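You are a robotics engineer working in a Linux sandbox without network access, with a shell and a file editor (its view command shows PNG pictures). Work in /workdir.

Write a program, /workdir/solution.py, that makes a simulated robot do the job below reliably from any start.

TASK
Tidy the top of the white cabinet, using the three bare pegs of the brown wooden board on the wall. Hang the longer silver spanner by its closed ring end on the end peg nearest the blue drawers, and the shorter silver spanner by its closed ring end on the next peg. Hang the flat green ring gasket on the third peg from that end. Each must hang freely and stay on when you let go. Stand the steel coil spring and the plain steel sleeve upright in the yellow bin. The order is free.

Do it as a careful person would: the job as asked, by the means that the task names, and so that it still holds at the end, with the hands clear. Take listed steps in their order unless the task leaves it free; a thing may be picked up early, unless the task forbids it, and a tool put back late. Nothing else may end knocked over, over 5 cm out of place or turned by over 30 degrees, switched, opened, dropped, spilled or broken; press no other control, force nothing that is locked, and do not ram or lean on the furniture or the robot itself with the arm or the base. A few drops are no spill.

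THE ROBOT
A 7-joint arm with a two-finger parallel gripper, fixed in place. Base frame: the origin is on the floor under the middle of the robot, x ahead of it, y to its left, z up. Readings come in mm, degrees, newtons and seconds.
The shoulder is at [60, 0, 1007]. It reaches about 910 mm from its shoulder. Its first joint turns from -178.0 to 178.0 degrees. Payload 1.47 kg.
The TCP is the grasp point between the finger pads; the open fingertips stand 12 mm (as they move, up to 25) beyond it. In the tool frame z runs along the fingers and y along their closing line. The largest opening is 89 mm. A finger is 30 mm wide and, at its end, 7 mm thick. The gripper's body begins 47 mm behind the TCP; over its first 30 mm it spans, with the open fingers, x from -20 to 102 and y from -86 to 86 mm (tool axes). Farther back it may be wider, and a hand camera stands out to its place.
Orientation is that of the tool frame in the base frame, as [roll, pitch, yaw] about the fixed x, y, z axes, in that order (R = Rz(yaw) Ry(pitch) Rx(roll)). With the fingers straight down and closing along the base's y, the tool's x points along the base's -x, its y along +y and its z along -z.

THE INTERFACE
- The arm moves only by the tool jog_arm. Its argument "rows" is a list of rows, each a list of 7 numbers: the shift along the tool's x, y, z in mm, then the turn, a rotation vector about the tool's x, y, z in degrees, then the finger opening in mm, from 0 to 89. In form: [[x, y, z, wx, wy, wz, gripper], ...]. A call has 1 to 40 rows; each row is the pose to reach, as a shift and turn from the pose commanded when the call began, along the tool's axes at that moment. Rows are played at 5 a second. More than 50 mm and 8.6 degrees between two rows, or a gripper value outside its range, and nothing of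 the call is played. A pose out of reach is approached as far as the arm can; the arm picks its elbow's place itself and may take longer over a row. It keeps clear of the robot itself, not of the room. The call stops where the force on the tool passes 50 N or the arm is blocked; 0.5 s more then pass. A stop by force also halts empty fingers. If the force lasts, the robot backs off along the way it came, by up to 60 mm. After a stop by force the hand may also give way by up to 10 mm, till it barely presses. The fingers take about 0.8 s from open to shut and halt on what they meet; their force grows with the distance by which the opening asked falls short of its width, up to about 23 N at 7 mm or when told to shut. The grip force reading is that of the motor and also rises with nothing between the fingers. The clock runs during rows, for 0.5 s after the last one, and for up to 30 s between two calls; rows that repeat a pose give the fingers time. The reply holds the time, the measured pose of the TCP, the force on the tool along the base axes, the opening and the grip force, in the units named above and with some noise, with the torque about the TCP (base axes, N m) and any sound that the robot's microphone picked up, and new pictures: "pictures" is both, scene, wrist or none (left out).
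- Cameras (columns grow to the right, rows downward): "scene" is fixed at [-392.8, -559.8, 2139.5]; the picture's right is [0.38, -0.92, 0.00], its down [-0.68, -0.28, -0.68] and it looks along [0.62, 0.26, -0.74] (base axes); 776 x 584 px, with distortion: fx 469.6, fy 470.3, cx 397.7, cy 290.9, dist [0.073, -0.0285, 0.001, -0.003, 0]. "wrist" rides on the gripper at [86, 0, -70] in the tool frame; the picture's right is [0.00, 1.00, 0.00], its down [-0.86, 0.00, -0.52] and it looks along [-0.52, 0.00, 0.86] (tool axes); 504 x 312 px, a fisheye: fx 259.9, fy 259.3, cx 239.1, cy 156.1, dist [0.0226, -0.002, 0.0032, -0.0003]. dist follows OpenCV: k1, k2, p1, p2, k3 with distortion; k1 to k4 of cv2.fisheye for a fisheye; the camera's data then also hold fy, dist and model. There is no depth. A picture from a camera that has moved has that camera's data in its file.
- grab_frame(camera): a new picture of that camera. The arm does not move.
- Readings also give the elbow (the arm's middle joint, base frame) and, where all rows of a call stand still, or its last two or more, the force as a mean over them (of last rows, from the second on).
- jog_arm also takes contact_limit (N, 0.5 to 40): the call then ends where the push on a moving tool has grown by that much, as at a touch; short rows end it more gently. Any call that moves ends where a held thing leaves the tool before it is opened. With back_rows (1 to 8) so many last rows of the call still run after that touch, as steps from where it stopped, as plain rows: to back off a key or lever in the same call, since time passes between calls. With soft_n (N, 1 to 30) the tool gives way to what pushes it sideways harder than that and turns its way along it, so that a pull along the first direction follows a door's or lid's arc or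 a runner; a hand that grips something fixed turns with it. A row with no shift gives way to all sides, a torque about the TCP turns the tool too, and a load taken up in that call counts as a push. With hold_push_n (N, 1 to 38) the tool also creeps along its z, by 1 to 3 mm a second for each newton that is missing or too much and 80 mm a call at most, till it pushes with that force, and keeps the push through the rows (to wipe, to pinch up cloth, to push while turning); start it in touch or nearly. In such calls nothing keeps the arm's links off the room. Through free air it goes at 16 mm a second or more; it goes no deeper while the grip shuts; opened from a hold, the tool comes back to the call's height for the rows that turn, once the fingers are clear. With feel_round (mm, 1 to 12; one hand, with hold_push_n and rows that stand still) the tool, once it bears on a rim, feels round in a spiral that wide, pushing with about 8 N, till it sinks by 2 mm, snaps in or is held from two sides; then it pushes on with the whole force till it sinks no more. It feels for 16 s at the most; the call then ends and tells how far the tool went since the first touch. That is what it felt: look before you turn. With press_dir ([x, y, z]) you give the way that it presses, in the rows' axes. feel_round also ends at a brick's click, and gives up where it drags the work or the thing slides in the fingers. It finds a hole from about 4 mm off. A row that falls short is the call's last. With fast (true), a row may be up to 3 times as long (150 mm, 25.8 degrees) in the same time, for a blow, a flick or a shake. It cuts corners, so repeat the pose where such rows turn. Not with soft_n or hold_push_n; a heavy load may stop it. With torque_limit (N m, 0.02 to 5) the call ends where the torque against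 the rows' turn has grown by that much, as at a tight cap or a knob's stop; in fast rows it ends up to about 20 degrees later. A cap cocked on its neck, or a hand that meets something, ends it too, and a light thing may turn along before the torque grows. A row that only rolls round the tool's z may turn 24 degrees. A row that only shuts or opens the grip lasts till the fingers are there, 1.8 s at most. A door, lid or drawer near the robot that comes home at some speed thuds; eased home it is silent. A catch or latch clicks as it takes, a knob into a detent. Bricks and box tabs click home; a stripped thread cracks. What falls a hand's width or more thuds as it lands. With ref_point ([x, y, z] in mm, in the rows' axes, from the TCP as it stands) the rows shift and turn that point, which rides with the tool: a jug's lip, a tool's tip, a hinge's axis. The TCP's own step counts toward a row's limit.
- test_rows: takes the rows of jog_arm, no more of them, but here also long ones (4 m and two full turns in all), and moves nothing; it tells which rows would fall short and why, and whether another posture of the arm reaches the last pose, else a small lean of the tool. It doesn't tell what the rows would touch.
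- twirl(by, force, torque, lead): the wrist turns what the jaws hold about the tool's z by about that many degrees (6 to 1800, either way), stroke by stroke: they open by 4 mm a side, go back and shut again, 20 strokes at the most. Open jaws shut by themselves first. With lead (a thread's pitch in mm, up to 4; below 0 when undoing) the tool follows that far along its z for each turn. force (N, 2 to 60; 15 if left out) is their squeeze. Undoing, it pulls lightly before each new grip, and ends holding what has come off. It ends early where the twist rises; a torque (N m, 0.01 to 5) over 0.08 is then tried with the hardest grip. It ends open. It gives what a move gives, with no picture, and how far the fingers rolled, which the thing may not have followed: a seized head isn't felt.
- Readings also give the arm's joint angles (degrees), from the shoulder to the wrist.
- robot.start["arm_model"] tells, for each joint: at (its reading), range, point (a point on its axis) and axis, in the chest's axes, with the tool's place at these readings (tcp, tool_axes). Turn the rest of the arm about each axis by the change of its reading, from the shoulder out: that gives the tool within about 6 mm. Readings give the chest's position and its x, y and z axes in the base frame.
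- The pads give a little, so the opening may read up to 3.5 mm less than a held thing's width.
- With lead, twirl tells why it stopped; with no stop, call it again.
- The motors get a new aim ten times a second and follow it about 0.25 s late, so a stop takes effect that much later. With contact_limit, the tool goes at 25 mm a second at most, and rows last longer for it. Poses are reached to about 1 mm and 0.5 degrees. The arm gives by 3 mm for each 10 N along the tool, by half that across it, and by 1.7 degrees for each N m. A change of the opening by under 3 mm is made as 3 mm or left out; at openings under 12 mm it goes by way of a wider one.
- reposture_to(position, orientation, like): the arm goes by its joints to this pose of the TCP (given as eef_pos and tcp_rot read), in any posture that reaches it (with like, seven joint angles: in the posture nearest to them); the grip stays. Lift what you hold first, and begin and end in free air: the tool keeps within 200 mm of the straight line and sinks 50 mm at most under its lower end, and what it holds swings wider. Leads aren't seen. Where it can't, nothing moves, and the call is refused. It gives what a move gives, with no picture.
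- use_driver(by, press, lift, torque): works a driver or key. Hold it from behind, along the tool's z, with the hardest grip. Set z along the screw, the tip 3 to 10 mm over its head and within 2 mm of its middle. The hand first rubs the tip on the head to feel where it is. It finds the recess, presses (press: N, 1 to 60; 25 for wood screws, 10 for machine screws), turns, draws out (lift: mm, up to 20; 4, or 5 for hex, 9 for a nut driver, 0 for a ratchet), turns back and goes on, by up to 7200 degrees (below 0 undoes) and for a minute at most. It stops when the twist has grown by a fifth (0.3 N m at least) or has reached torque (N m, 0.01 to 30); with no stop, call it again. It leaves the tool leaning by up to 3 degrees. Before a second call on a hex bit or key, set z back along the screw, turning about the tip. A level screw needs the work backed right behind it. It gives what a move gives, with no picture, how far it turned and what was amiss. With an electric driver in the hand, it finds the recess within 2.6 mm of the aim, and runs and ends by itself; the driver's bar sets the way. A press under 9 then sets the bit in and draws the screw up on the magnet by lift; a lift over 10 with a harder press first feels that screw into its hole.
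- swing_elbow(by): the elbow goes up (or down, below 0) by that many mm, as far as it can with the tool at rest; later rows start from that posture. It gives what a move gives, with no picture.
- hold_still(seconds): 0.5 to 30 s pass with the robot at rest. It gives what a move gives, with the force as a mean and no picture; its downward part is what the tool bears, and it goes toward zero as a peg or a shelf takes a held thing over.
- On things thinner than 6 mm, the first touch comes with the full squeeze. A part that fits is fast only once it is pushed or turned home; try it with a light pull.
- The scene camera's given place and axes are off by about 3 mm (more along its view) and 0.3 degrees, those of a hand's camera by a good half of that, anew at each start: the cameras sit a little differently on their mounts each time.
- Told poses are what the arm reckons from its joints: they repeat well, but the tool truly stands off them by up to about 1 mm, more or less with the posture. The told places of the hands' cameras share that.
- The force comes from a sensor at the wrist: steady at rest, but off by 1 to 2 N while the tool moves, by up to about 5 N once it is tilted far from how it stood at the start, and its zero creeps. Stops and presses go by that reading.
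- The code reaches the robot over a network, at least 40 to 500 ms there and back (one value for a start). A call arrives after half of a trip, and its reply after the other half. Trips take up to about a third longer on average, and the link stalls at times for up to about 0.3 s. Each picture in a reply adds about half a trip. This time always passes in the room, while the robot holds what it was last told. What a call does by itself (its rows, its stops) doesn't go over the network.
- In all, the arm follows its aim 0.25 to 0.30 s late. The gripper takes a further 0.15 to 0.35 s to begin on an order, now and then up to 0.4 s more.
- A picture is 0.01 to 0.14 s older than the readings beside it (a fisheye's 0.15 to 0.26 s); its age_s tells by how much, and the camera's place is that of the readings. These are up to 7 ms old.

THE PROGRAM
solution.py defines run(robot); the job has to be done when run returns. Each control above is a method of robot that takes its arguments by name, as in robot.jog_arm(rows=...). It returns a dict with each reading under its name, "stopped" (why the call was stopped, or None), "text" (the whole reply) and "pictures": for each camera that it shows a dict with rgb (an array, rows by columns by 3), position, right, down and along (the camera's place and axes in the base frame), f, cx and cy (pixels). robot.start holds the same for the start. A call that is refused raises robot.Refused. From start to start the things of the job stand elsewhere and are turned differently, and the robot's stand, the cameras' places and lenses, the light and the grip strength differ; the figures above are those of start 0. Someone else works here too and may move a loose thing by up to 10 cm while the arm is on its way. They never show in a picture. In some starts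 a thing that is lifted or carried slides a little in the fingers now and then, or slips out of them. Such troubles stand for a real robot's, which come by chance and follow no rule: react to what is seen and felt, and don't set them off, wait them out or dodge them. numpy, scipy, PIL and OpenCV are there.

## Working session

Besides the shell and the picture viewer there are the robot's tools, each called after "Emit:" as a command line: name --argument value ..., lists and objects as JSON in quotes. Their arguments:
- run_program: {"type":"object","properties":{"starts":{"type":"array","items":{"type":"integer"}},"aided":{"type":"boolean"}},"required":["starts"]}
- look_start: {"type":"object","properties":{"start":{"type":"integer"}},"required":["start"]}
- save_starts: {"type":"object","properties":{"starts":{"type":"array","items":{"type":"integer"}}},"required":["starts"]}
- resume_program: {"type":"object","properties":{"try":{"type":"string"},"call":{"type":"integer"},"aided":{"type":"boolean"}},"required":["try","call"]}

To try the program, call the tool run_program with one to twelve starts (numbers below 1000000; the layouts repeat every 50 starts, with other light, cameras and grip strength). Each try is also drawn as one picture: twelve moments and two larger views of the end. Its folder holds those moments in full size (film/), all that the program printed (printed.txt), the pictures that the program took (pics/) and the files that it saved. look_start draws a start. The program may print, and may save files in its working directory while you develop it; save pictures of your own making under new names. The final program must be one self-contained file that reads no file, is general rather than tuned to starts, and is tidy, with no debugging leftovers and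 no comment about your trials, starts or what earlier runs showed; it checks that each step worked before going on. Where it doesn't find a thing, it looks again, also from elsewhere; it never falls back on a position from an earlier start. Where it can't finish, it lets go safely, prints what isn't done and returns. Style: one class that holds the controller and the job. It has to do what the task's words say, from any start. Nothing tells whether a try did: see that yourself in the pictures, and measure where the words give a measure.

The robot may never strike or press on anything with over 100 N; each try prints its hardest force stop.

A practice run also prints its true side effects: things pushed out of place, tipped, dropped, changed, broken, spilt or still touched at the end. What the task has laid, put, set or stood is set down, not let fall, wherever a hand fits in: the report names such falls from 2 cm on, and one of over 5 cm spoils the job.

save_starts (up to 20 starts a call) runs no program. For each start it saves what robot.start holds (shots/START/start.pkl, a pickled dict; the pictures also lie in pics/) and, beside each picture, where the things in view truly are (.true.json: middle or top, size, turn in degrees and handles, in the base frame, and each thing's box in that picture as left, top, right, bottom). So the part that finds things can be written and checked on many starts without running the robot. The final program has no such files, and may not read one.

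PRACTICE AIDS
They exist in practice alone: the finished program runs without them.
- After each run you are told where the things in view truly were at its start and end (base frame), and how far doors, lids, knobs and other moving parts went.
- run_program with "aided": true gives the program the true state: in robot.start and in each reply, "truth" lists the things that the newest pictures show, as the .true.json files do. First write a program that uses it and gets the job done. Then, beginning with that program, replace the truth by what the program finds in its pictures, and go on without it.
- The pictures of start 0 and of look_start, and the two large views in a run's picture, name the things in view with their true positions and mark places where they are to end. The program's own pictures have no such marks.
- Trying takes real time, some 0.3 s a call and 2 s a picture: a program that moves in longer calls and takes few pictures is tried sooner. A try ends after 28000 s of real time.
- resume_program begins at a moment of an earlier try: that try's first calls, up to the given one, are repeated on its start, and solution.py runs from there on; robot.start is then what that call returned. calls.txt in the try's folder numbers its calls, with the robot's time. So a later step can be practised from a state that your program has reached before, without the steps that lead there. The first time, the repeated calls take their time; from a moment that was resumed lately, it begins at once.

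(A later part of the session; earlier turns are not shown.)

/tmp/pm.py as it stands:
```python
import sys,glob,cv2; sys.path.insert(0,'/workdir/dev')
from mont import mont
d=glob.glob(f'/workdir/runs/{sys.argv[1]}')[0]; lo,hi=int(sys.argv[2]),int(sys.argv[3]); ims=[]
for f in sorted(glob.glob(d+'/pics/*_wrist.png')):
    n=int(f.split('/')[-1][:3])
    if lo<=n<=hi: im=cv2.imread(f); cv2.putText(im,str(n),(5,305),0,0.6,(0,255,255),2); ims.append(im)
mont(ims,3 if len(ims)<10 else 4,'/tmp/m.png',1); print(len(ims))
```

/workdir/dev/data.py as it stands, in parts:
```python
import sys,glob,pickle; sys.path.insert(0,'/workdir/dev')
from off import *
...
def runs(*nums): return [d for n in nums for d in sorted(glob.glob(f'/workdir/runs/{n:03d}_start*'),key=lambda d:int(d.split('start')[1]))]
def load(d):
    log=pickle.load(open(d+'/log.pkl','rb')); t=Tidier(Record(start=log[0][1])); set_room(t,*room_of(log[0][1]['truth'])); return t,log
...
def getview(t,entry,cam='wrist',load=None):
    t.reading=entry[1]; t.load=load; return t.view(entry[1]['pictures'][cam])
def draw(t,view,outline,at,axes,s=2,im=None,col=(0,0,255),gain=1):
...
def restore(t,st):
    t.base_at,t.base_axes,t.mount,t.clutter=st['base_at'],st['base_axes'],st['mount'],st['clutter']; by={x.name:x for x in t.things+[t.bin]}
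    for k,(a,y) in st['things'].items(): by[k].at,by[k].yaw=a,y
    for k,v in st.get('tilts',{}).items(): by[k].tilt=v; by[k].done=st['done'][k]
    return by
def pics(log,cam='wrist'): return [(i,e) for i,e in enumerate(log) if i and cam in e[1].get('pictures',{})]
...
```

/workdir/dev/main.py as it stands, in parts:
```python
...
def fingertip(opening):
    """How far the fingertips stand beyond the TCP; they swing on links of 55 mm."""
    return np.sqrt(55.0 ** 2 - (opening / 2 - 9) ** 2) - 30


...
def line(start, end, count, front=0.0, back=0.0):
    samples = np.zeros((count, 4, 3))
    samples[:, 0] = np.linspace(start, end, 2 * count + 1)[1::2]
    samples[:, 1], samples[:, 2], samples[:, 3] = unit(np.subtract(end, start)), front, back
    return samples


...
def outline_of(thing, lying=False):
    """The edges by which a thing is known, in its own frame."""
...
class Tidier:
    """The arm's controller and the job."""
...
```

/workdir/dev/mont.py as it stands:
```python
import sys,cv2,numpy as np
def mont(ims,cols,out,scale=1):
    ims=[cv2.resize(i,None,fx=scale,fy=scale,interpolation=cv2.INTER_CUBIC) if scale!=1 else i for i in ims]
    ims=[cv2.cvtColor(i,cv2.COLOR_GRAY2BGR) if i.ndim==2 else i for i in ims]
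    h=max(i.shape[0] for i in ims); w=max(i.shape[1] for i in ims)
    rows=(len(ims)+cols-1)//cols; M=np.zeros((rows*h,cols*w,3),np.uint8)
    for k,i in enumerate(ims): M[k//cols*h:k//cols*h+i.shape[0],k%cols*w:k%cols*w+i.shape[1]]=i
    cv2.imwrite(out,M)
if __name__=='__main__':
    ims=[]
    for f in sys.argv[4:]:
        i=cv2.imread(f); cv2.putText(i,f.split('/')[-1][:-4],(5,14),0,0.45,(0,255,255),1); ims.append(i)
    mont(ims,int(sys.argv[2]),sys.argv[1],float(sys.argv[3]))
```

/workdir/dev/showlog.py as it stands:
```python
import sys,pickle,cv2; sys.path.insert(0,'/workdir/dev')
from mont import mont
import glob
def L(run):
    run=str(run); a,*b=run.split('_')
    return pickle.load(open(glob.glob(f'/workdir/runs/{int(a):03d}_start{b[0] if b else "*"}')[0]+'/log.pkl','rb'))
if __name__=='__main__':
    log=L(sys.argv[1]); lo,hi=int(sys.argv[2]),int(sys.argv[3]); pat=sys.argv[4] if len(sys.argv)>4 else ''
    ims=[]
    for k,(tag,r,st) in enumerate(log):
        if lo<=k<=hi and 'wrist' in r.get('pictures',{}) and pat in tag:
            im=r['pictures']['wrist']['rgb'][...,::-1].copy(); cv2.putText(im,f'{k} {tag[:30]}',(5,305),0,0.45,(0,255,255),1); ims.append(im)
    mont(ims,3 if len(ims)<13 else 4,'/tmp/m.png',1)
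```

Emit:
run_program --starts '[31,33,39,32]' --aided true

```text
start 31: the program ran to its end; ended at 454 s after 267 calls; force stops 0; side effects: none; picture: runs/032_start31/film.png
truly, at the start (base frame, mm): twenty-two millimeter ring spanner middle [360.0, -408.0, 903.0], turned -45.0 degrees; seal ring board sixth peg top [756.0, 13.0, 1404.0], turned -135.0 degrees; fourteen millimeter ring spanner middle [260.0, -450.0, 903.0], turned -45.0 degrees; seal ring board fifth peg top [664.0, 105.0, 1404.0], turned -135.0 degrees; ring gasket middle [84.0, -494.0, 901.0], turned -105.0 degrees; seal ring board fourth peg top [572.0, 197.0, 1404.0], turned -135.0 degrees; seal spring middle [284.0, -595.0, 925.0], turned 160.0 degrees; yellow parts bin middle [195.0, -808.0, 935.0], turned 122.0 degrees; sleeve for shrinking middle [554.0, -612.0, 935.0], turned -175.0 degrees; o-ring middle [481.0, 290.0, 1379.0], turned 135.0 degrees; o-ring middle [492.0, 301.0, 1379.0], turned 135.0 degrees; o-ring middle [389.0, 382.0, 1379.0], turned 135.0 degrees
truly, at the end (base frame, mm): twenty-two millimeter ring spanner middle [757.0, 15.0, 1267.0], turned 120.0 degrees; seal ring board sixth peg top [756.0, 13.0, 1404.0], turned -135.0 degrees; fourteen millimeter ring spanner middle [665.0, 107.0, 1311.0], turned 82.0 degrees; seal ring board fifth peg top [664.0, 105.0, 1404.0], turned -135.0 degrees; ring gasket middle [567.0, 193.0, 1370.0], turned -47.0 degrees; seal ring board fourth peg top [572.0, 197.0, 1404.0], turned -135.0 degrees; seal spring middle [238.0, -815.0, 929.0], turned 163.0 degrees; yellow parts bin middle [195.0, -808.0, 935.0], turned 122.0 degrees; sleeve for shrinking middle [173.0, -823.0, 939.0], turned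 -156.0 degrees; o-ring middle [481.0, 290.0, 1379.0], turned 135.0 degrees; o-ring middle [492.0, 301.0, 1379.0], turned 135.0 degrees; o-ring middle [389.0, 382.0, 1379.0], turned 135.0 degrees; o-ring middle [400.0, 393.0, 1379.0], turned 135.0 degrees
truly, parts that move: o-ring drawer bank number nineteen drawer slides from 0 (shut) to 158 (open) mm: 0 at the start, 0 to 0 on the way, 0 at the end; o-ring drawer bank number thirteen drawer slides from 0 (shut) to 158 (open) mm: 0 at the start, 0 to 0 on the way, 0 at the end; o-ring drawer bank number thirty-two drawer slides from 0 (shut) to 158 (open) mm: 0 at the start, 0 to 0 on the way, 0 at the end; o-ring drawer bank number twenty-six drawer slides from 0 (shut) to 158 (open) mm: 0 at the start, 0 to 0 on the way, 0 at the end; o-ring drawer bank number thirty-one drawer slides from 0 (shut) to 158 (open) mm: 0 at the start, 0 to 0 on the way, 0 at the end; o-ring drawer bank number thirty-three drawer slides from 0 (shut) to 158 (open) mm: 0 at the start, 0 to 0 on the way, 0 at the end; o-ring drawer bank number twenty-five drawer slides from 0 (shut) to 158 (open) mm: 0 at the start, 0 to 0 on the way, 0 at the end; o-ring drawer bank number twenty-seven drawer slides from 0 (shut) to 158 (open) mm: 0 at the start, 0 to 0 on the way, 0 at the end
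Setback: the ring gasket left the fingers. [125]
Setback: the coil spring is not seen where it was. [185]
All is done. [268]
real 487s robot 454s calls 268

start 33: the program ran to its end; ended at 443 s after 223 calls; force stops 0; side effects: none; picture: runs/032_start33/film.png
truly, at the start (base frame, mm): twenty-two millimeter ring spanner middle [613.0, -20.0, 903.0], turned 0.0 degrees; seal ring board sixth peg top [575.0, 594.0, 1404.0], turned -90.0 degrees; fourteen millimeter ring spanner middle [509.0, -97.0, 903.0], turned 6.0 degrees; seal ring board fifth peg top [445.0, 594.0, 1404.0], turned -90.0 degrees; ring gasket middle [484.0, -253.0, 901.0], turned -149.0 degrees; seal ring board fourth peg top [315.0, 594.0, 1404.0], turned -90.0 degrees; seal spring middle [525.0, -411.0, 925.0], turned 140.0 degrees; yellow parts bin middle [703.0, -371.0, 935.0], turned -79.0 degrees; sleeve for shrinking middle [848.0, 10.0, 935.0], turned 75.0 degrees; o-ring drawer bank number thirty-one drawer middle [783.0, 88.0, 1251.0], slid to 0.0 (shut 0.0, open 158.0); o-ring drawer bank number twenty-five drawer middle [783.0, 88.0, 1346.0], slid to 0.0 (shut 0.0, open 158.0); o-ring drawer bank number thirty-two drawer middle [783.0, -67.0, 1251.0], slid to 0.0 (shut 0.0, open 158.0); o-ring drawer bank number twenty-six drawer middle [783.0, -67.0, 1346.0], slid to 0.0 (shut 0.0, open 158.0); o-ring drawer bank number nineteen drawer middle [783.0, 88.0, 1441.0], slid to 0.0 (shut 0.0, open 158.0); o-ring drawer bank number twenty drawer middle [783.0, -67.0, 1441.0], slid to 0.0 (shut 0.0, open 158.0)
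truly, at the end (base frame, mm): twenty-two millimeter ring spanner middle [575.0, 595.0, 1267.0], turned 35.0 degrees; seal ring board sixth peg top [575.0, 594.0, 1404.0], turned -90.0 degrees; fourteen millimeter ring spanner middle [445.0, 597.0, 1311.0], turned -37.0 degrees; seal ring board fifth peg top [445.0, 594.0, 1404.0], turned -90.0 degrees; ring gasket middle [314.0, 592.0, 1373.0], turned -1.0 degrees; seal ring board fourth peg top [315.0, 594.0, 1404.0], turned -90.0 degrees; seal spring middle [670.0, -372.0, 929.0], turned 133.0 degrees; yellow parts bin middle [703.0, -371.0, 935.0], turned -79.0 degrees; sleeve for shrinking middle [758.0, -360.0, 939.0], turned 71.0 degrees; o-ring middle [185.0, 595.0, 1379.0], turned -180.0 degrees; o-ring middle [185.0, 611.0, 1379.0], turned 180.0 degrees; o-ring middle [55.0, 595.0, 1379.0], turned -180.0 degrees; o-ring middle [55.0, 611.0, 1379.0], turned 180.0 degrees
truly, parts that move: o-ring drawer bank number thirty-one drawer slides from 0 (shut) to 158 (open) mm: 0 at the start, 0 to 0 on the way, 0 at the end; o-ring drawer bank number twenty-five drawer slides from 0 (shut) to 158 (open) mm: 0 at the start, 0 to 0 on the way, 0 at the end; o-ring drawer bank number thirty-two drawer slides from 0 (shut) to 158 (open) mm: 0 at the start, 0 to 0 on the way, 0 at the end; o-ring drawer bank number twenty-six drawer slides from 0 (shut) to 158 (open) mm: 0 at the start, 0 to 0 on the way, 0 at the end; o-ring drawer bank number nineteen drawer slides from 0 (shut) to 158 (open) mm: 0 at the start, 0 to 0 on the way, 0 at the end; o-ring drawer bank number twenty drawer slides from 0 (shut) to 158 (open) mm: 0 at the start, 0 to 0 on the way, 0 at the end; o-ring drawer bank number thirty-three drawer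 slides from 0 (shut) to 158 (open) mm: 0 at the start, 0 to 0 on the way, 0 at the end; o-ring drawer bank number twenty-seven drawer slides from 0 (shut) to 158 (open) mm: 0 at the start, 0 to 0 on the way, 0 at the end
All is done. [224]
real 428s robot 442s calls 224

start 39: the program ran to its end; ended at 351 s after 195 calls; force stops 0; side effects: none; picture: runs/032_start39/film.png
truly, at the start (base frame, mm): twenty-two millimeter ring spanner middle [543.0, 11.0, 903.0], turned 0.0 degrees; seal ring board sixth peg top [525.0, 594.0, 1404.0], turned -90.0 degrees; fourteen millimeter ring spanner middle [528.0, -129.0, 903.0], turned 3.0 degrees; seal ring board fifth peg top [395.0, 594.0, 1404.0], turned -90.0 degrees; ring gasket middle [479.0, -255.0, 901.0], turned -173.0 degrees; seal ring board fourth peg top [265.0, 594.0, 1404.0], turned -90.0 degrees; seal spring middle [754.0, -288.0, 925.0], turned 102.0 degrees; yellow parts bin middle [587.0, -449.0, 935.0], turned -52.0 degrees; sleeve for shrinking middle [807.0, -9.0, 935.0], turned 92.0 degrees; o-ring drawer bank number thirty-one drawer middle [733.0, 88.0, 1251.0], slid to 0.0 (shut 0.0, open 158.0); o-ring drawer bank number twenty-five drawer middle [733.0, 88.0, 1346.0], slid to 0.0 (shut 0.0, open 158.0); o-ring drawer bank number thirty-two drawer middle [733.0, -67.0, 1251.0], slid to 0.0 (shut 0.0, open 158.0); o-ring drawer bank number twenty-six drawer middle [733.0, -67.0, 1346.0], slid to 0.0 (shut 0.0, open 158.0); o-ring drawer bank number nineteen drawer middle [733.0, 88.0, 1441.0], slid to 0.0 (shut 0.0, open 158.0); o-ring drawer bank number twenty drawer middle [733.0, -67.0, 1441.0], slid to 0.0 (shut 0.0, open 158.0); o-ring drawer bank number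 thirteen drawer middle [733.0, 88.0, 1536.0], slid to 0.0 (shut 0.0, open 158.0)
truly, at the end (base frame, mm): twenty-two millimeter ring spanner middle [525.0, 595.0, 1267.0], turned -66.0 degrees; seal ring board sixth peg top [525.0, 594.0, 1404.0], turned -90.0 degrees; fourteen millimeter ring spanner middle [395.0, 596.0, 1311.0], turned 13.0 degrees; seal ring board fifth peg top [395.0, 594.0, 1404.0], turned -90.0 degrees; ring gasket middle [265.0, 591.0, 1370.0], turned -86.0 degrees; seal ring board fourth peg top [265.0, 594.0, 1404.0], turned -90.0 degrees; seal spring middle [576.0, -488.0, 929.0], turned 82.0 degrees; yellow parts bin middle [587.0, -449.0, 935.0], turned -52.0 degrees; sleeve for shrinking middle [609.0, -432.0, 939.0], turned 39.0 degrees; o-ring middle [135.0, 595.0, 1379.0], turned -180.0 degrees; o-ring middle [135.0, 611.0, 1379.0], turned 180.0 degrees; o-ring middle [5.0, 595.0, 1379.0], turned -180.0 degrees; o-ring middle [5.0, 611.0, 1379.0], turned 180.0 degrees
truly, parts that move: o-ring drawer bank number thirty-one drawer slides from 0 (shut) to 158 (open) mm: 0 at the start, 0 to 0 on the way, 0 at the end; o-ring drawer bank number twenty-five drawer slides from 0 (shut) to 158 (open) mm: 0 at the start, 0 to 0 on the way, 0 at the end; o-ring drawer bank number thirty-two drawer slides from 0 (shut) to 158 (open) mm: 0 at the start, 0 to 0 on the way, 0 at the end; o-ring drawer bank number twenty-six drawer slides from 0 (shut) to 158 (open) mm: 0 at the start, 0 to 0 on the way, 0 at the end; o-ring drawer bank number nineteen drawer slides from 0 (shut) to 158 (open) mm: 0 at the start, 0 to 0 on the way, 0 at the end; o-ring drawer bank number twenty drawer slides from 0 (shut) to 158 (open) mm: 0 at the start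, 0 to 0 on the way, 0 at the end; o-ring drawer bank number thirteen drawer slides from 0 (shut) to 158 (open) mm: 0 at the start, 0 to 0 on the way, 0 at the end; o-ring drawer bank number thirty-three drawer slides from 0 (shut) to 158 (open) mm: 0 at the start, 0 to 0 on the way, 0 at the end
All is done. [196]
real 357s robot 351s calls 196

start 32: the program ran to its end; ended at 955 s after 423 calls; force stops 0; side effects: none; picture: runs/032_start32/film.png
truly, at the start (base frame, mm): twenty-two millimeter ring spanner middle [352.0, -346.0, 903.0], turned -45.0 degrees; seal ring board sixth peg top [756.0, 84.0, 1404.0], turned -135.0 degrees; fourteen millimeter ring spanner middle [252.0, -388.0, 903.0], turned -45.0 degrees; seal ring board fifth peg top [664.0, 176.0, 1404.0], turned -135.0 degrees; ring gasket middle [111.0, -388.0, 901.0], turned 126.0 degrees; seal ring board fourth peg top [572.0, 268.0, 1404.0], turned -135.0 degrees; seal spring middle [76.0, -521.0, 925.0], turned -52.0 degrees; yellow parts bin middle [258.0, -749.0, 935.0], turned -77.0 degrees; sleeve for shrinking middle [434.0, -581.0, 935.0], turned 44.0 degrees; o-ring middle [481.0, 361.0, 1379.0], turned 135.0 degrees; o-ring middle [492.0, 372.0, 1379.0], turned 135.0 degrees
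truly, at the end (base frame, mm): twenty-two millimeter ring spanner middle [330.0, -337.0, 903.0], turned 134.0 degrees; seal ring board sixth peg top [756.0, 84.0, 1404.0], turned -135.0 degrees; fourteen millimeter ring spanner middle [252.0, -388.0, 903.0], turned -45.0 degrees; seal ring board fifth peg top [664.0, 176.0, 1404.0], turned -135.0 degrees; ring gasket middle [111.0, -388.0, 901.0], turned 126.0 degrees; seal ring board fourth peg top [572.0, 268.0, 1404.0], turned -135.0 degrees; seal spring middle [76.0, -521.0, 925.0], turned -52.0 degrees; yellow parts bin middle [258.0, -749.0, 935.0], turned -77.0 degrees; sleeve for shrinking middle [434.0, -581.0, 935.0], turned 44.0 degrees; o-ring drawer bank number thirty-two drawer middle [435.0, -531.0, 1251.0], slid to 0.0 (shut 0.0, open 158.0); o-ring drawer bank number thirty-one drawer middle [545.0, -421.0, 1251.0], slid to 0.0 (shut 0.0, open 158.0); o-ring drawer bank number thirty-three drawer middle [326.0, -640.0, 1251.0], slid to 0.0 (shut 0.0, open 158.0); seal parts cabinet carbon rings drawer middle [119.0, -544.0, 794.0], slid to 0.0 (shut 0.0, open 396.0); o-ring drawer bank number twenty-six drawer middle [435.0, -531.0, 1346.0], slid to 0.0 (shut 0.0, open 158.0); o-ring drawer bank number twenty-five drawer middle [545.0, -421.0, 1346.0], slid to 0.0 (shut 0.0, open 158.0); o-ring drawer bank number twenty-seven drawer middle [326.0, -640.0, 1346.0], slid to 0.0 (shut 0.0, open 158.0)
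truly, parts that move: o-ring drawer bank number nineteen drawer slides from 0 (shut) to 158 (open) mm: 0 at the start, 0 to 0 on the way, 0 at the end; o-ring drawer bank number thirty-two drawer slides from 0 (shut) to 158 (open) mm: 0 at the start, 0 to 0 on the way, 0 at the end; o-ring drawer bank number thirty-one drawer slides from 0 (shut) to 158 (open) mm: 0 at the start, 0 to 0 on the way, 0 at the end; o-ring drawer bank number twenty-six drawer slides from 0 (shut) to 158 (open) mm: 0 at the start, 0 to 0 on the way, 0 at the end; o-ring drawer bank number twenty-five drawer slides from 0 (shut) to 158 (open) mm: 0 at the start, 0 to 0 on the way, 0 at the end; o-ring drawer bank number thirty-three drawer slides from 0 (shut) to 158 (open) mm: 0 at the start, 0 to 0 on the way, 0 at the end; o-ring drawer bank number twenty drawer slides from 0 (shut) to 158 (open) mm: 0 at the start, 0 to 0 on the way, 0 at the end; o-ring drawer bank number twenty-seven drawer slides from 0 (shut) to 158 (open) mm: 0 at the start, 0 to 0 on the way, 0 at the end
Setback: the ring of the longer spanner is not seen in the hand. [57]
Setback: the ring of the longer spanner is not seen in the hand. [61]
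Setback: the ring of the longer spanner is not seen in the hand. [63]
Setback: the ring of the longer spanner is not seen in the hand. [98]
Setback: the ring of the longer spanner is not seen in the hand. [103]
Setback: the ring of the longer spanner is not seen in the hand. [107]
Setback: the ring of the longer spanner is not seen in the hand. [141]
Setback: the ring of the longer spanner is not seen in the hand. [143]
Setback: the ring of the longer spanner is not seen in the hand. [145]
Setback: the ring of the longer spanner is not seen in the hand. [181]
Setback: the ring of the longer spanner is not seen in the hand. [183]
Setback: the ring of the longer spanner is not seen in the hand. [185]
Setback: the ring of the longer spanner is not seen in the hand. [218]
Setback: the ring of the longer spanner is not seen in the hand. [220]
Setback: the ring of the longer spanner is not seen in the hand. [222]
Setback: the ring of the longer spanner is not seen in the hand. [253]
Setback: the ring of the longer spanner is not seen in the hand. [255]
Setback: the ring of the longer spanner is not seen in the hand. [257]
Setback: the ring of the longer spanner is not seen in the hand. [288]
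Setback: the ring of the longer spanner is not seen in the hand. [290]
Setback: the ring of the longer spanner is not seen in the hand. [292]
Setback: the ring of the longer spanner is not seen in the hand. [328]
Setback: the ring of the longer spanner is not seen in the hand. [333]
Setback: the ring of the longer spanner is not seen in the hand. [335]
Setback: the ring of the longer spanner is not seen in the hand. [370]
Setback: the ring of the longer spanner is not seen in the hand. [372]
Setback: the ring of the longer spanner is not seen in the hand. [374]
Setback: the ring of the longer spanner is not seen in the hand. [410]
Setback: the ring of the longer spanner is not seen in the hand. [412]
Setback: the ring of the longer spanner is not seen in the hand. [414]
Not done: the longer spanner is not hanging on its peg. [424]
Not done: the shorter spanner is not hanging on its peg. [424]
Not done: the ring gasket is not hanging on its peg. [424]
Not done: the sleeve is not standing in the bin. [424]
Not done: the coil spring is not standing in the bin. [424]
The job could not be seen through. [424]
real 1019s robot 954s calls 424
```

```bash
cd /workdir; grep -E "fit|locate|PLAN" runs/032_start32/calls.log | cut -c1-150 | head -42; python dev/showlog.py 32_32 40 145 "" >/dev/null; python - <<'E'
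import sys; sys.path.insert(0,'/workdir/dev')
from data import *
from showlog import L
log=L('32_32'); t=Tidier(Record(start=log[0][1])); ims=[]
for k,e in pics(log):
    if k<110 and ('aim_at' in e[0] or e[0]=='take>look'):
        by=restore(t,e[2]); v=getview(t,e); th=t.long; n,off,fr=e[2]['load']; at,F=t.pose; ax=F@fr.T
        im=draw(t,v,outline_of(th),at-ax@off,ax,s=2); im=im[60:560,200:760]; cv2.putText(im,f'{k} {e[0]}',(5,20),0,0.6,(0,255,255),1); ims.append(im)
mont(ims[:6],3,'/tmp/m.png',1)
E
```

```text
   fit find_room>fit_stand 0.33 [-483.4 -640.4   44.9]
   fit find_room>fit_stand 0.48 [-473.1 -633.9   45.1]
   locate survey>search bin 5 0.58 [ 240.4 -981.4  900. ] -121 err [0.4 3.  0. ] 0.6
   locate survey>search gasket 5 0.58 [-117.5 -829.8  900. ] 0 err [0.1 1.  0. ]
   locate survey>search long 5 0.59 [-101.9 -629.8  900. ] -180 err [-1.1  0.8  0. ] -0.2
   locate survey>search short 5 0.58 [-102.4 -728.8  900. ] -180 err [-0.5  2.2  0. ] -0.1
   locate survey>search sleeve 5 0.50 [ 244.8 -738.   900. ] 0 tilt 0/0 err [-2.2 -0.3  0. ]
   locate survey>search spring 5 0.38 [ -49.5 -947.5  900. ] 0 tilt 0/0 err [-1.6  1.9  0. ]
PLAN longer spanner tilt 0  cost 0 merit 36 
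   locate take>see_around>see_again long 1 0.49 [-102.1 -634.4  900. ] -180 err [-1.2 -3.7  0. ] 0.3
   locate take>see_around sleeve 1 0.05 [ 127.4 -820.8  900. ] 0 tilt 0/0 err [-119.6  -83.1    0. ]
   locate take>go_in>see_around>see_again long 1 0.49 [-102.2 -634.2  900. ] -180 err [-1.4 -3.5  0. ] 0.1
   locate take>go_in>see_around sleeve 1 0.00 [ 244.8 -738.   900. ] 0 tilt 0/0 err [-2.2 -0.3  0. ]
   locate take>go_in>see_around spring 1 0.07 [  68.2 -837.3  900. ] 0 tilt 0/0 err [116.1 112.    0. ]
   locate take>go_in>see_around>see_again long 1 0.49 [-101.7 -634.2  900. ] -180 err [-0.9 -3.5  0. ] 0.1
   locate take>go_in>see_around sleeve 1 0.00 [ 244.8 -738.   900. ] 0 tilt 0/0 err [-2.2 -0.3  0. ]
   locate take>go_in>see_around spring 1 0.02 [  51.4 -831.6  900. ] 0 tilt 0/0 err [ 99.4 117.8   0. ]
   fit take>see_load 0.22 [ 1.5 -1.  -7.8 -1.8]
   fit hang>aim_at_peg>see_load 0.34 [-2.6 -1.9  1.6  5. ]
   fit hang>aim_at_peg>see_load 0.27 [-8.1 -1.9  1.2  4.1]
   fit hang>aim_at_peg>see_load 0.29 [-6.2 -1.9  4.4 10.1]
   fit hang>aim_at_peg>see_load 0.27 [-6.2 -1.9  4.4  9.6]
   locate park>see_again long 1 0.57 [  20.6 -811.8  900. ] -270 err [-2.4  0.6  0. ] -0.3
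PLAN longer spanner tilt 0  cost 0 merit 39 
   locate take>see_around>see_again long 1 0.64 [  21.  -811.8  900. ] -270 err [-2.   0.6  0. ] -0.4
   locate take>see_around bin 1 0.35 [ 243.7 -978.6  900. ] -121 err [3.7 5.8 0. ] 0.6
   locate take>see_around sleeve 1 0.13 [ 210.7 -833.6  900. ] 0 tilt 0/0 err [-36.3 -95.9   0. ]
   locate take>see_around spring 1 0.29 [ -47.9 -949.1  900. ] 0 tilt 0/0 err [-0.   0.3  0. ]
   locate take>go_in>see_around>see_again long 1 0.61 [  21.  -811.6  900. ] -270 err [-2.   0.8  0. ] -0.4
   locate take>go_in>see_around bin 1 0.27 [ 237.1 -981.4  900. ] -122 err [-2.9  3.   0. ] -0.6
   locate take>go_in>see_around sleeve 1 0.09 [ 134.4 -855.5  900. ] 0 tilt 0/0 err [-112.5 -117.8    0. ]
   locate take>go_in>see_around spring 1 0.22 [ -48.1 -948.1  900. ] 0 tilt 0/0 err [-0.2  1.2  0. ]
   locate take>go_in>see_around>see_again long 1 0.59 [  20.8 -811.8  900. ] -270 err [-2.2  0.6  0. ] -0.4
   locate take>go_in>see_around bin 1 0.18 [ 240.8 -974.8  900. ] -122 err [0.9 9.6 0. ] 0.1
   locate take>go_in>see_around sleeve 1 -0.00 [ 126.  -847.8  900. ] 0 tilt 0/0 err [-121.  -110.1    0. ]
   locate take>go_in>see_around spring 1 0.16 [  15.  -865.6  900. ] 0 tilt 0/0 err [63.  83.7  0. ]
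   fit take>see_load 0.30 [ 1.1 -1.9 -2.2 -1.4]
   fit hang>aim_at_peg>see_load 0.33 [ 1.3 -1.9  2.3  2.1]
   fit hang>aim_at_peg>see_load 0.35 [ 1.1 -1.9  0.1 -0.1]
   fit hang>aim_at_peg>see_load 0.22 [ 0.2 -1.9  1.4 -3.6]
   fit hang>aim_at_peg>see_load 0.28 [ 0.8 -1.9 -2.6 -0.4]
   locate park>see_again long 1 0.52 [ 134.2 -638.8  900. ] -0 err [1.1 4.6 0. ] 0.5
```

View /tmp/m.png

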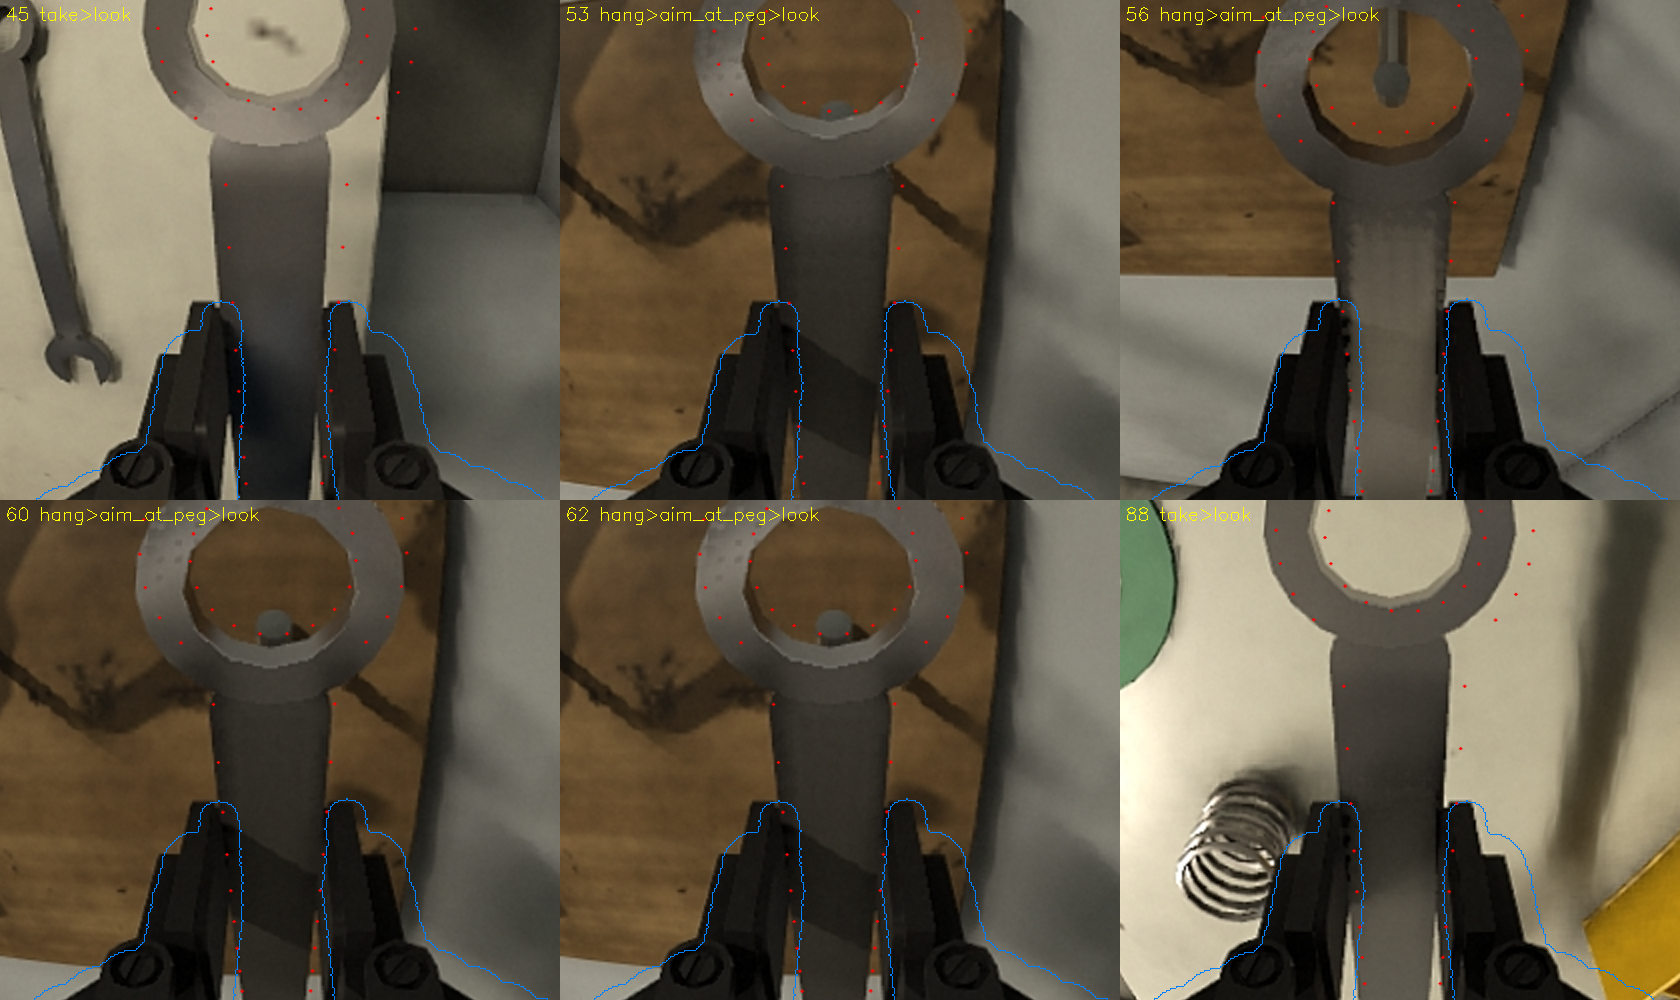

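```bash
cd /workdir; cat > dev/fing.py <<'E'
import sys; sys.path.insert(0,'/workdir/dev')
from data import *
import pickle,re
out={}
for d in runs(20,21,22,30,32):
    log=pickle.load(open(d+'/log.pkl','rb'))
    keep=[log[0]]+[e for e in log[1:] if e[1].get('pictures')][:14]
    last=[e for e in log if e[0].startswith('take')][0][2]
    ys=[float(m.split()[1]) for m in re.findall(r'see_load \S+ \[(.*)\]',open(d+'/calls.log').read())]
    out[d.split('/')[-1]]=(keep,last,ys)
    print(d.split('/')[-1],np.round(last['mount'],1).tolist(),'y %.1f'%np.median(ys))
pickle.dump(out,open('/tmp/cal.pkl','wb'))
E
python dev/fing.py; ls -la /tmp/cal.pkl
```

```text
020_start15 [-0.2, 1.6, -0.8, 0.2, -0.0, 0.1] y 0.6
020_start16 [0.8, -0.4, -1.4, -0.1, -0.1, -0.2] y 1.2
020_start17 [0.4, -1.0, -0.9, -0.0, -0.1, 0.2] y 0.1
020_start18 [1.9, -0.1, -3.8, -0.0, -0.1, 0.1] y 0.6
020_start19 [1.3, -0.8, -0.2, 0.4, -0.1, 0.0] y 0.3
020_start20 [1.5, -0.3, -2.5, 0.1, -0.1, -0.1] y 1.0
020_start21 [1.6, -0.3, -1.0, 0.1, -0.1, -0.1] y 0.4
020_start22 [0.0, 1.3, -1.0, 0.1, -0.1, 0.1] y 0.5
021_start23 [1.6, 0.6, -2.4, 0.1, 0.0, -0.1] y 0.9
021_start24 [1.3, -1.0, 3.0, 0.2, 0.0, -0.1] y 0.1
021_start25 [-0.8, 0.1, -2.3, 0.0, -0.1, 0.1] y 1.5
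021_start26 [0.9, 1.1, -0.1, -0.1, -0.3, -0.0] y -0.4
021_start27 [0.8, 0.1, -3.3, 0.1, -0.1, -0.2] y 0.0
021_start28 [0.1, -1.0, 1.8, 0.1, -0.2, -0.2] y 0.4
021_start29 [1.1, -0.3, -0.3, 0.2, 0.1, 0.1] y 0.2
021_start66 [3.0, 1.3, -0.8, 0.0, 0.0, -0.0] y 0.9
022_start13 [1.9, 0.3, -2.0, 0.2, 0.0, -0.1] y 0.3
022_start23 [1.7, 0.6, -2.5, 0.1, 0.0, -0.1] y 0.8
022_start24 [1.6, -0.9, 2.7, 0.2, 0.0, -0.1] y 0.5
022_start26 [2.1, 1.7, -0.5, -0.1, -0.3, 0.0] y 0.9
022_start67 [-1.2, -0.1, -0.0, 0.3, -0.0, -0.1] y -1.1
022_start69 [1.0, 0.9, 0.8, 0.0, -0.3, -0.1] y -0.9
022_start71 [-0.2, 1.2, -3.6, -0.0, 0.1, 0.2] y -1.2
022_start75 [1.2, 1.1, -0.6, 0.2, -0.0, -0.2] y -0.4
030_start50 [-0.3, -0.4, 1.1, 0.3, -0.0, -0.1] y 1.4
030_start52 [-1.9, 3.9, -2.7, -0.1, 0.2, -0.3] y 0.4
030_start54 [0.9, 0.2, -0.1, 0.1, -0.0, 0.0] y 0.4
030_start57 [1.4, -0.2, 1.7, 0.0, -0.1, 0.2] y 1.2
030_start59 [2.4, 0.4, 4.2, 0.1, -0.1, 0.0] y -0.2
030_start61 [1.5, -1.1, 1.5, 0.1, -0.0, 0.2] y 0.7
030_start72 [-0.1, 0.1, 1.4, 0.2, 0.1, -0.2] y 0.4
030_start78 [1.4, 0.8, 0.8, -0.0, 0.0, -0.2] y 0.4
032_start31 [0.8, 0.6, -0.9, 0.1, -0.0, -0.1] y 1.1
032_start32 [-1.4, -0.2, 0.2, 0.1, 0.0, 0.1] y -1.9
032_start33 [1.0, 0.9, 0.6, -0.0, 0.1, -0.1] y 0.1
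032_start39 [0.3, 1.6, -0.1, 0.1, -0.2, -0.1] y 1.0
-rw-r--r-- 1 agent agent 337999301 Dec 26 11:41 /tmp/cal.pkl
```

```bash
cd /workdir; cat > dev/fing2.py <<'E'
import sys; sys.path.insert(0,'/workdir/dev')
from data import *
cal=pickle.load(open('/tmp/cal.pkl','rb')); ims=[]
for name in ('030_start54','032_start32','030_start52'):
    keep,last,ys=cal[name]; t=Tidier(Record(start=keep[0][1])); restore(t,last)
    e=[e for e in keep if 'look_down' in e[0]][0]; v=getview(t,e); at,F=t.pose; w=e[1]['gripper_width']; tip=fingertip(w); h=w/2
    ol=[]
    for s in (-1,1):
        ol+=[line((15,s*h,tip),(15,s*h,tip-30),12),line((15,s*h,tip),(-15,s*h,tip),12),line((15,s*h,tip),(15,s*(h+7),tip),4),line((15,s*(h+7),tip),(15,s*(h+7),tip-12),5),line((-15,s*h,tip),(-15,s*h,tip-30),12)]
    im=draw(t,v,[('plain',np.vstack(ol))],at,F,s=4,gain=1.6); ims.append(im[700:1248,300:1650]); print(w,tip)
cv2.imwrite('/tmp/m.png',np.vstack(ims))
E
python dev/fing2.py
```

```text
88.9 12.051129592437825
88.8 12.093229859444143
88.7 12.135228728464256
```

View /tmp/m.png

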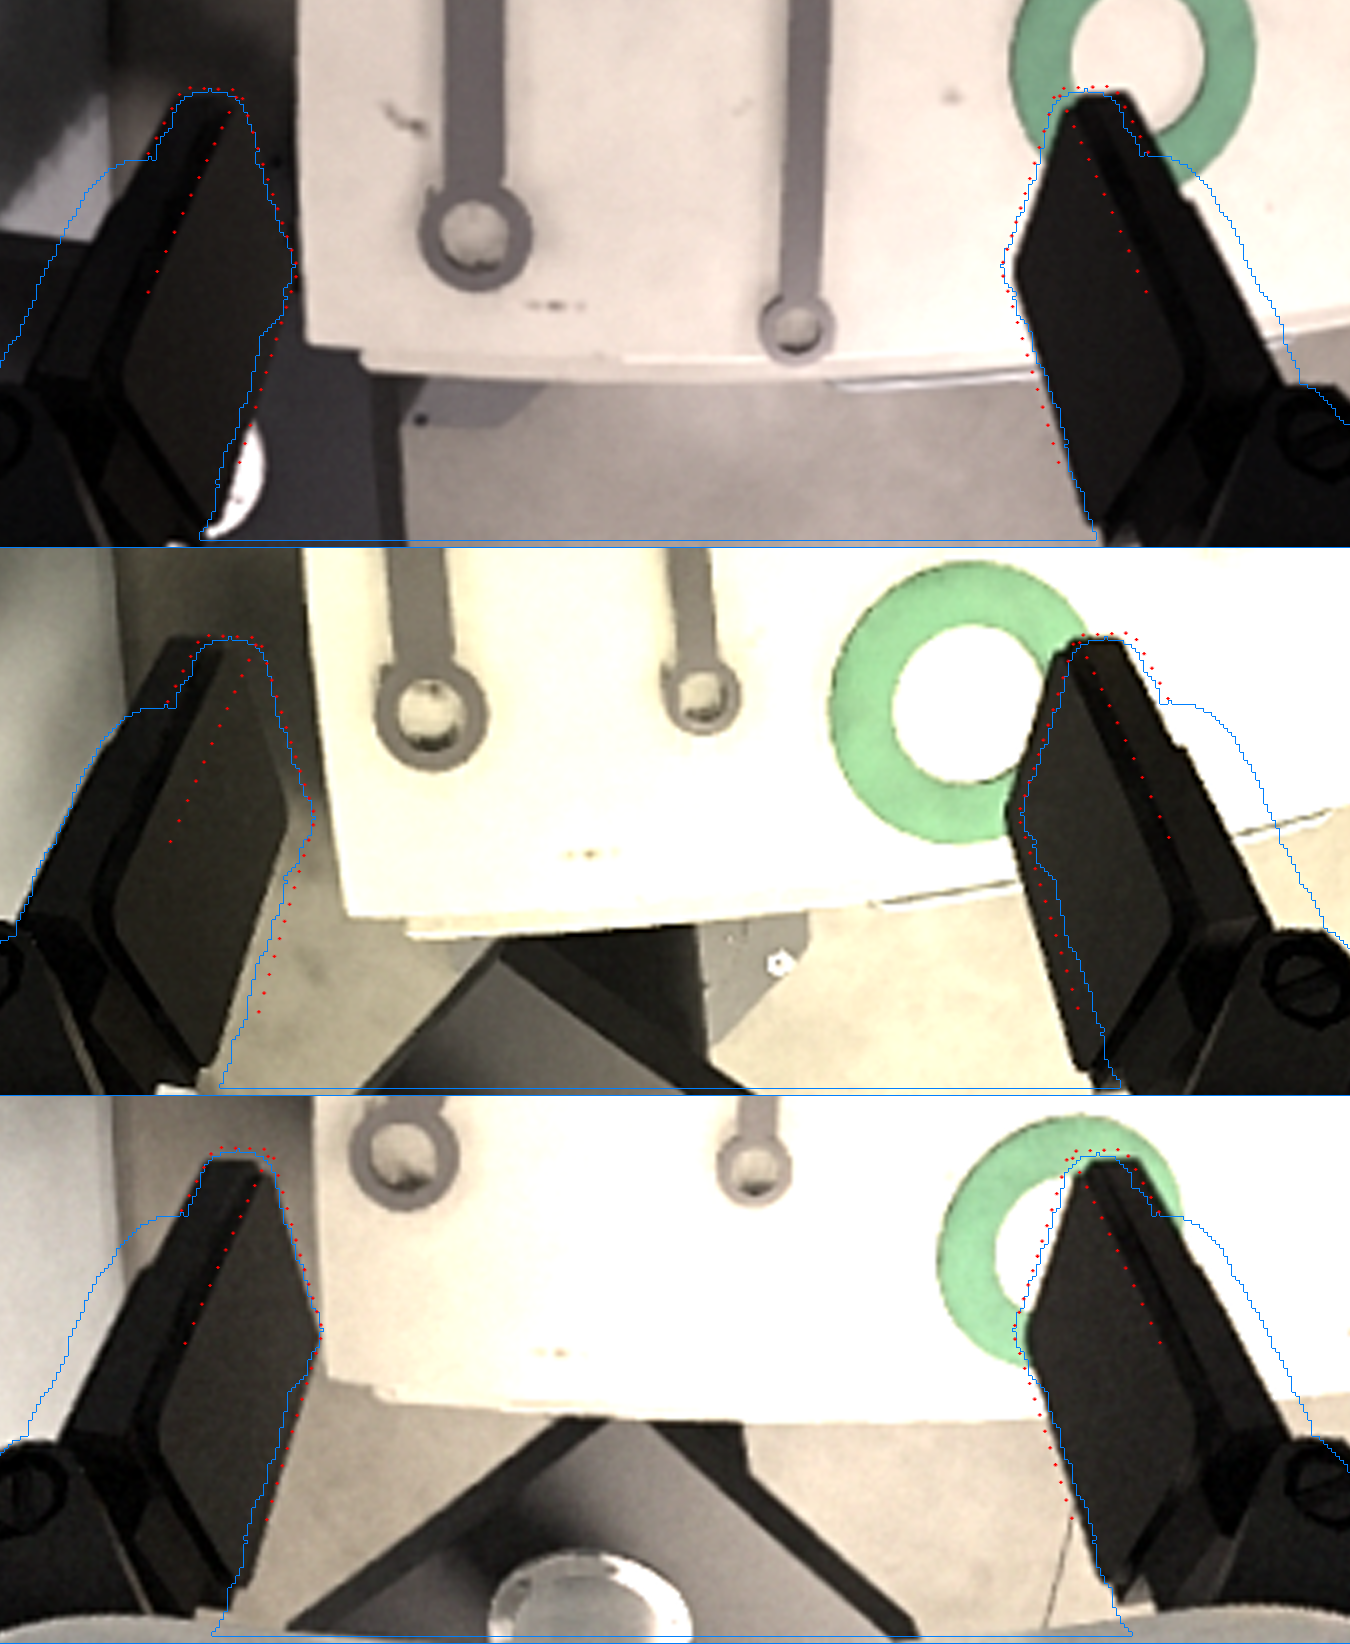

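```bash
cd /workdir; awk '{printf "%s %s %s; ",$1,$2,substr($4,1,4)}' runs/031_start31/calls.txt | sed 's/.*; 170 /170 /' | cut -c1-1100; ls runs/031_start31/pics | grep wrist.png | cut -c1-3 | tr '\n' ' '; python /tmp/pm.py 031_start31 172 232
```

```text
170 305.1 jog_; 171 306.2 hold; 172 306.3 grab; 173 307.5 jog_; 174 309.6 jog_; 175 313.9 jog_; 176 316.6 jog_; 177 319.0 jog_; 178 320.8 repo; 179 322.3 repo; 180 323.8 repo; 181 324.9 hold; 182 325.0 grab; 183 327.0 repo; 184 328.4 repo; 185 329.5 hold; 186 329.6 grab; 187 331.2 repo; 188 332.3 hold; 189 332.4 grab; 190 334.2 repo; 191 335.3 hold; 192 335.4 grab; 193 337.2 repo; 194 338.3 hold; 195 338.4 grab; 196 353.9 repo; 197 355.0 hold; 198 355.1 grab; 199 364.1 repo; 200 365.2 hold; 201 365.3 grab; 202 374.1 jog_; 203 375.9 repo; 204 377.5 repo; 205 378.6 hold; 206 378.8 grab; 207 380.5 repo; 208 381.6 hold; 209 381.7 grab; 210 383.3 repo; 211 384.4 hold; 212 384.6 grab; 213 386.6 repo; 214 387.7 hold; 215 387.8 grab; 216 390.6 repo; 217 391.8 hold; 218 391.9 grab; 219 400.5 repo; 220 402.4 repo; 221 403.6 hold; 222 403.7 grab; 223 410.6 repo; 224 412.1 repo; 225 413.2 hold; 226 413.3 grab; 227 421.4 jog_; 228 423.4 repo; 229 425.1 repo; 230 426.2 hold; 231 426.3 grab; 232 428.3 repo; 233 430.3 repo; 234 431.4 hold; 235 431.5 grab; 236 433.6 repo; 237 434.8 hold; 238 434.9 gr
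000 007 011 017 021 024 028 031 038 041 045 052 062 066 075 082 086 089 096 107 110 118 124 128 131 138 148 151 159 165 168 172 177 180 184 189 195 198 202 213 217 220 223 226 230 233 239 242 245 248 251 256 260 266 270 273 276 279 283 286 290 293 299 304 307 310 313 316 320 324 329 332 335 340 343 347 352 357 361 365 369 374 377 380 386 390 394 397 400 404 407 14
```

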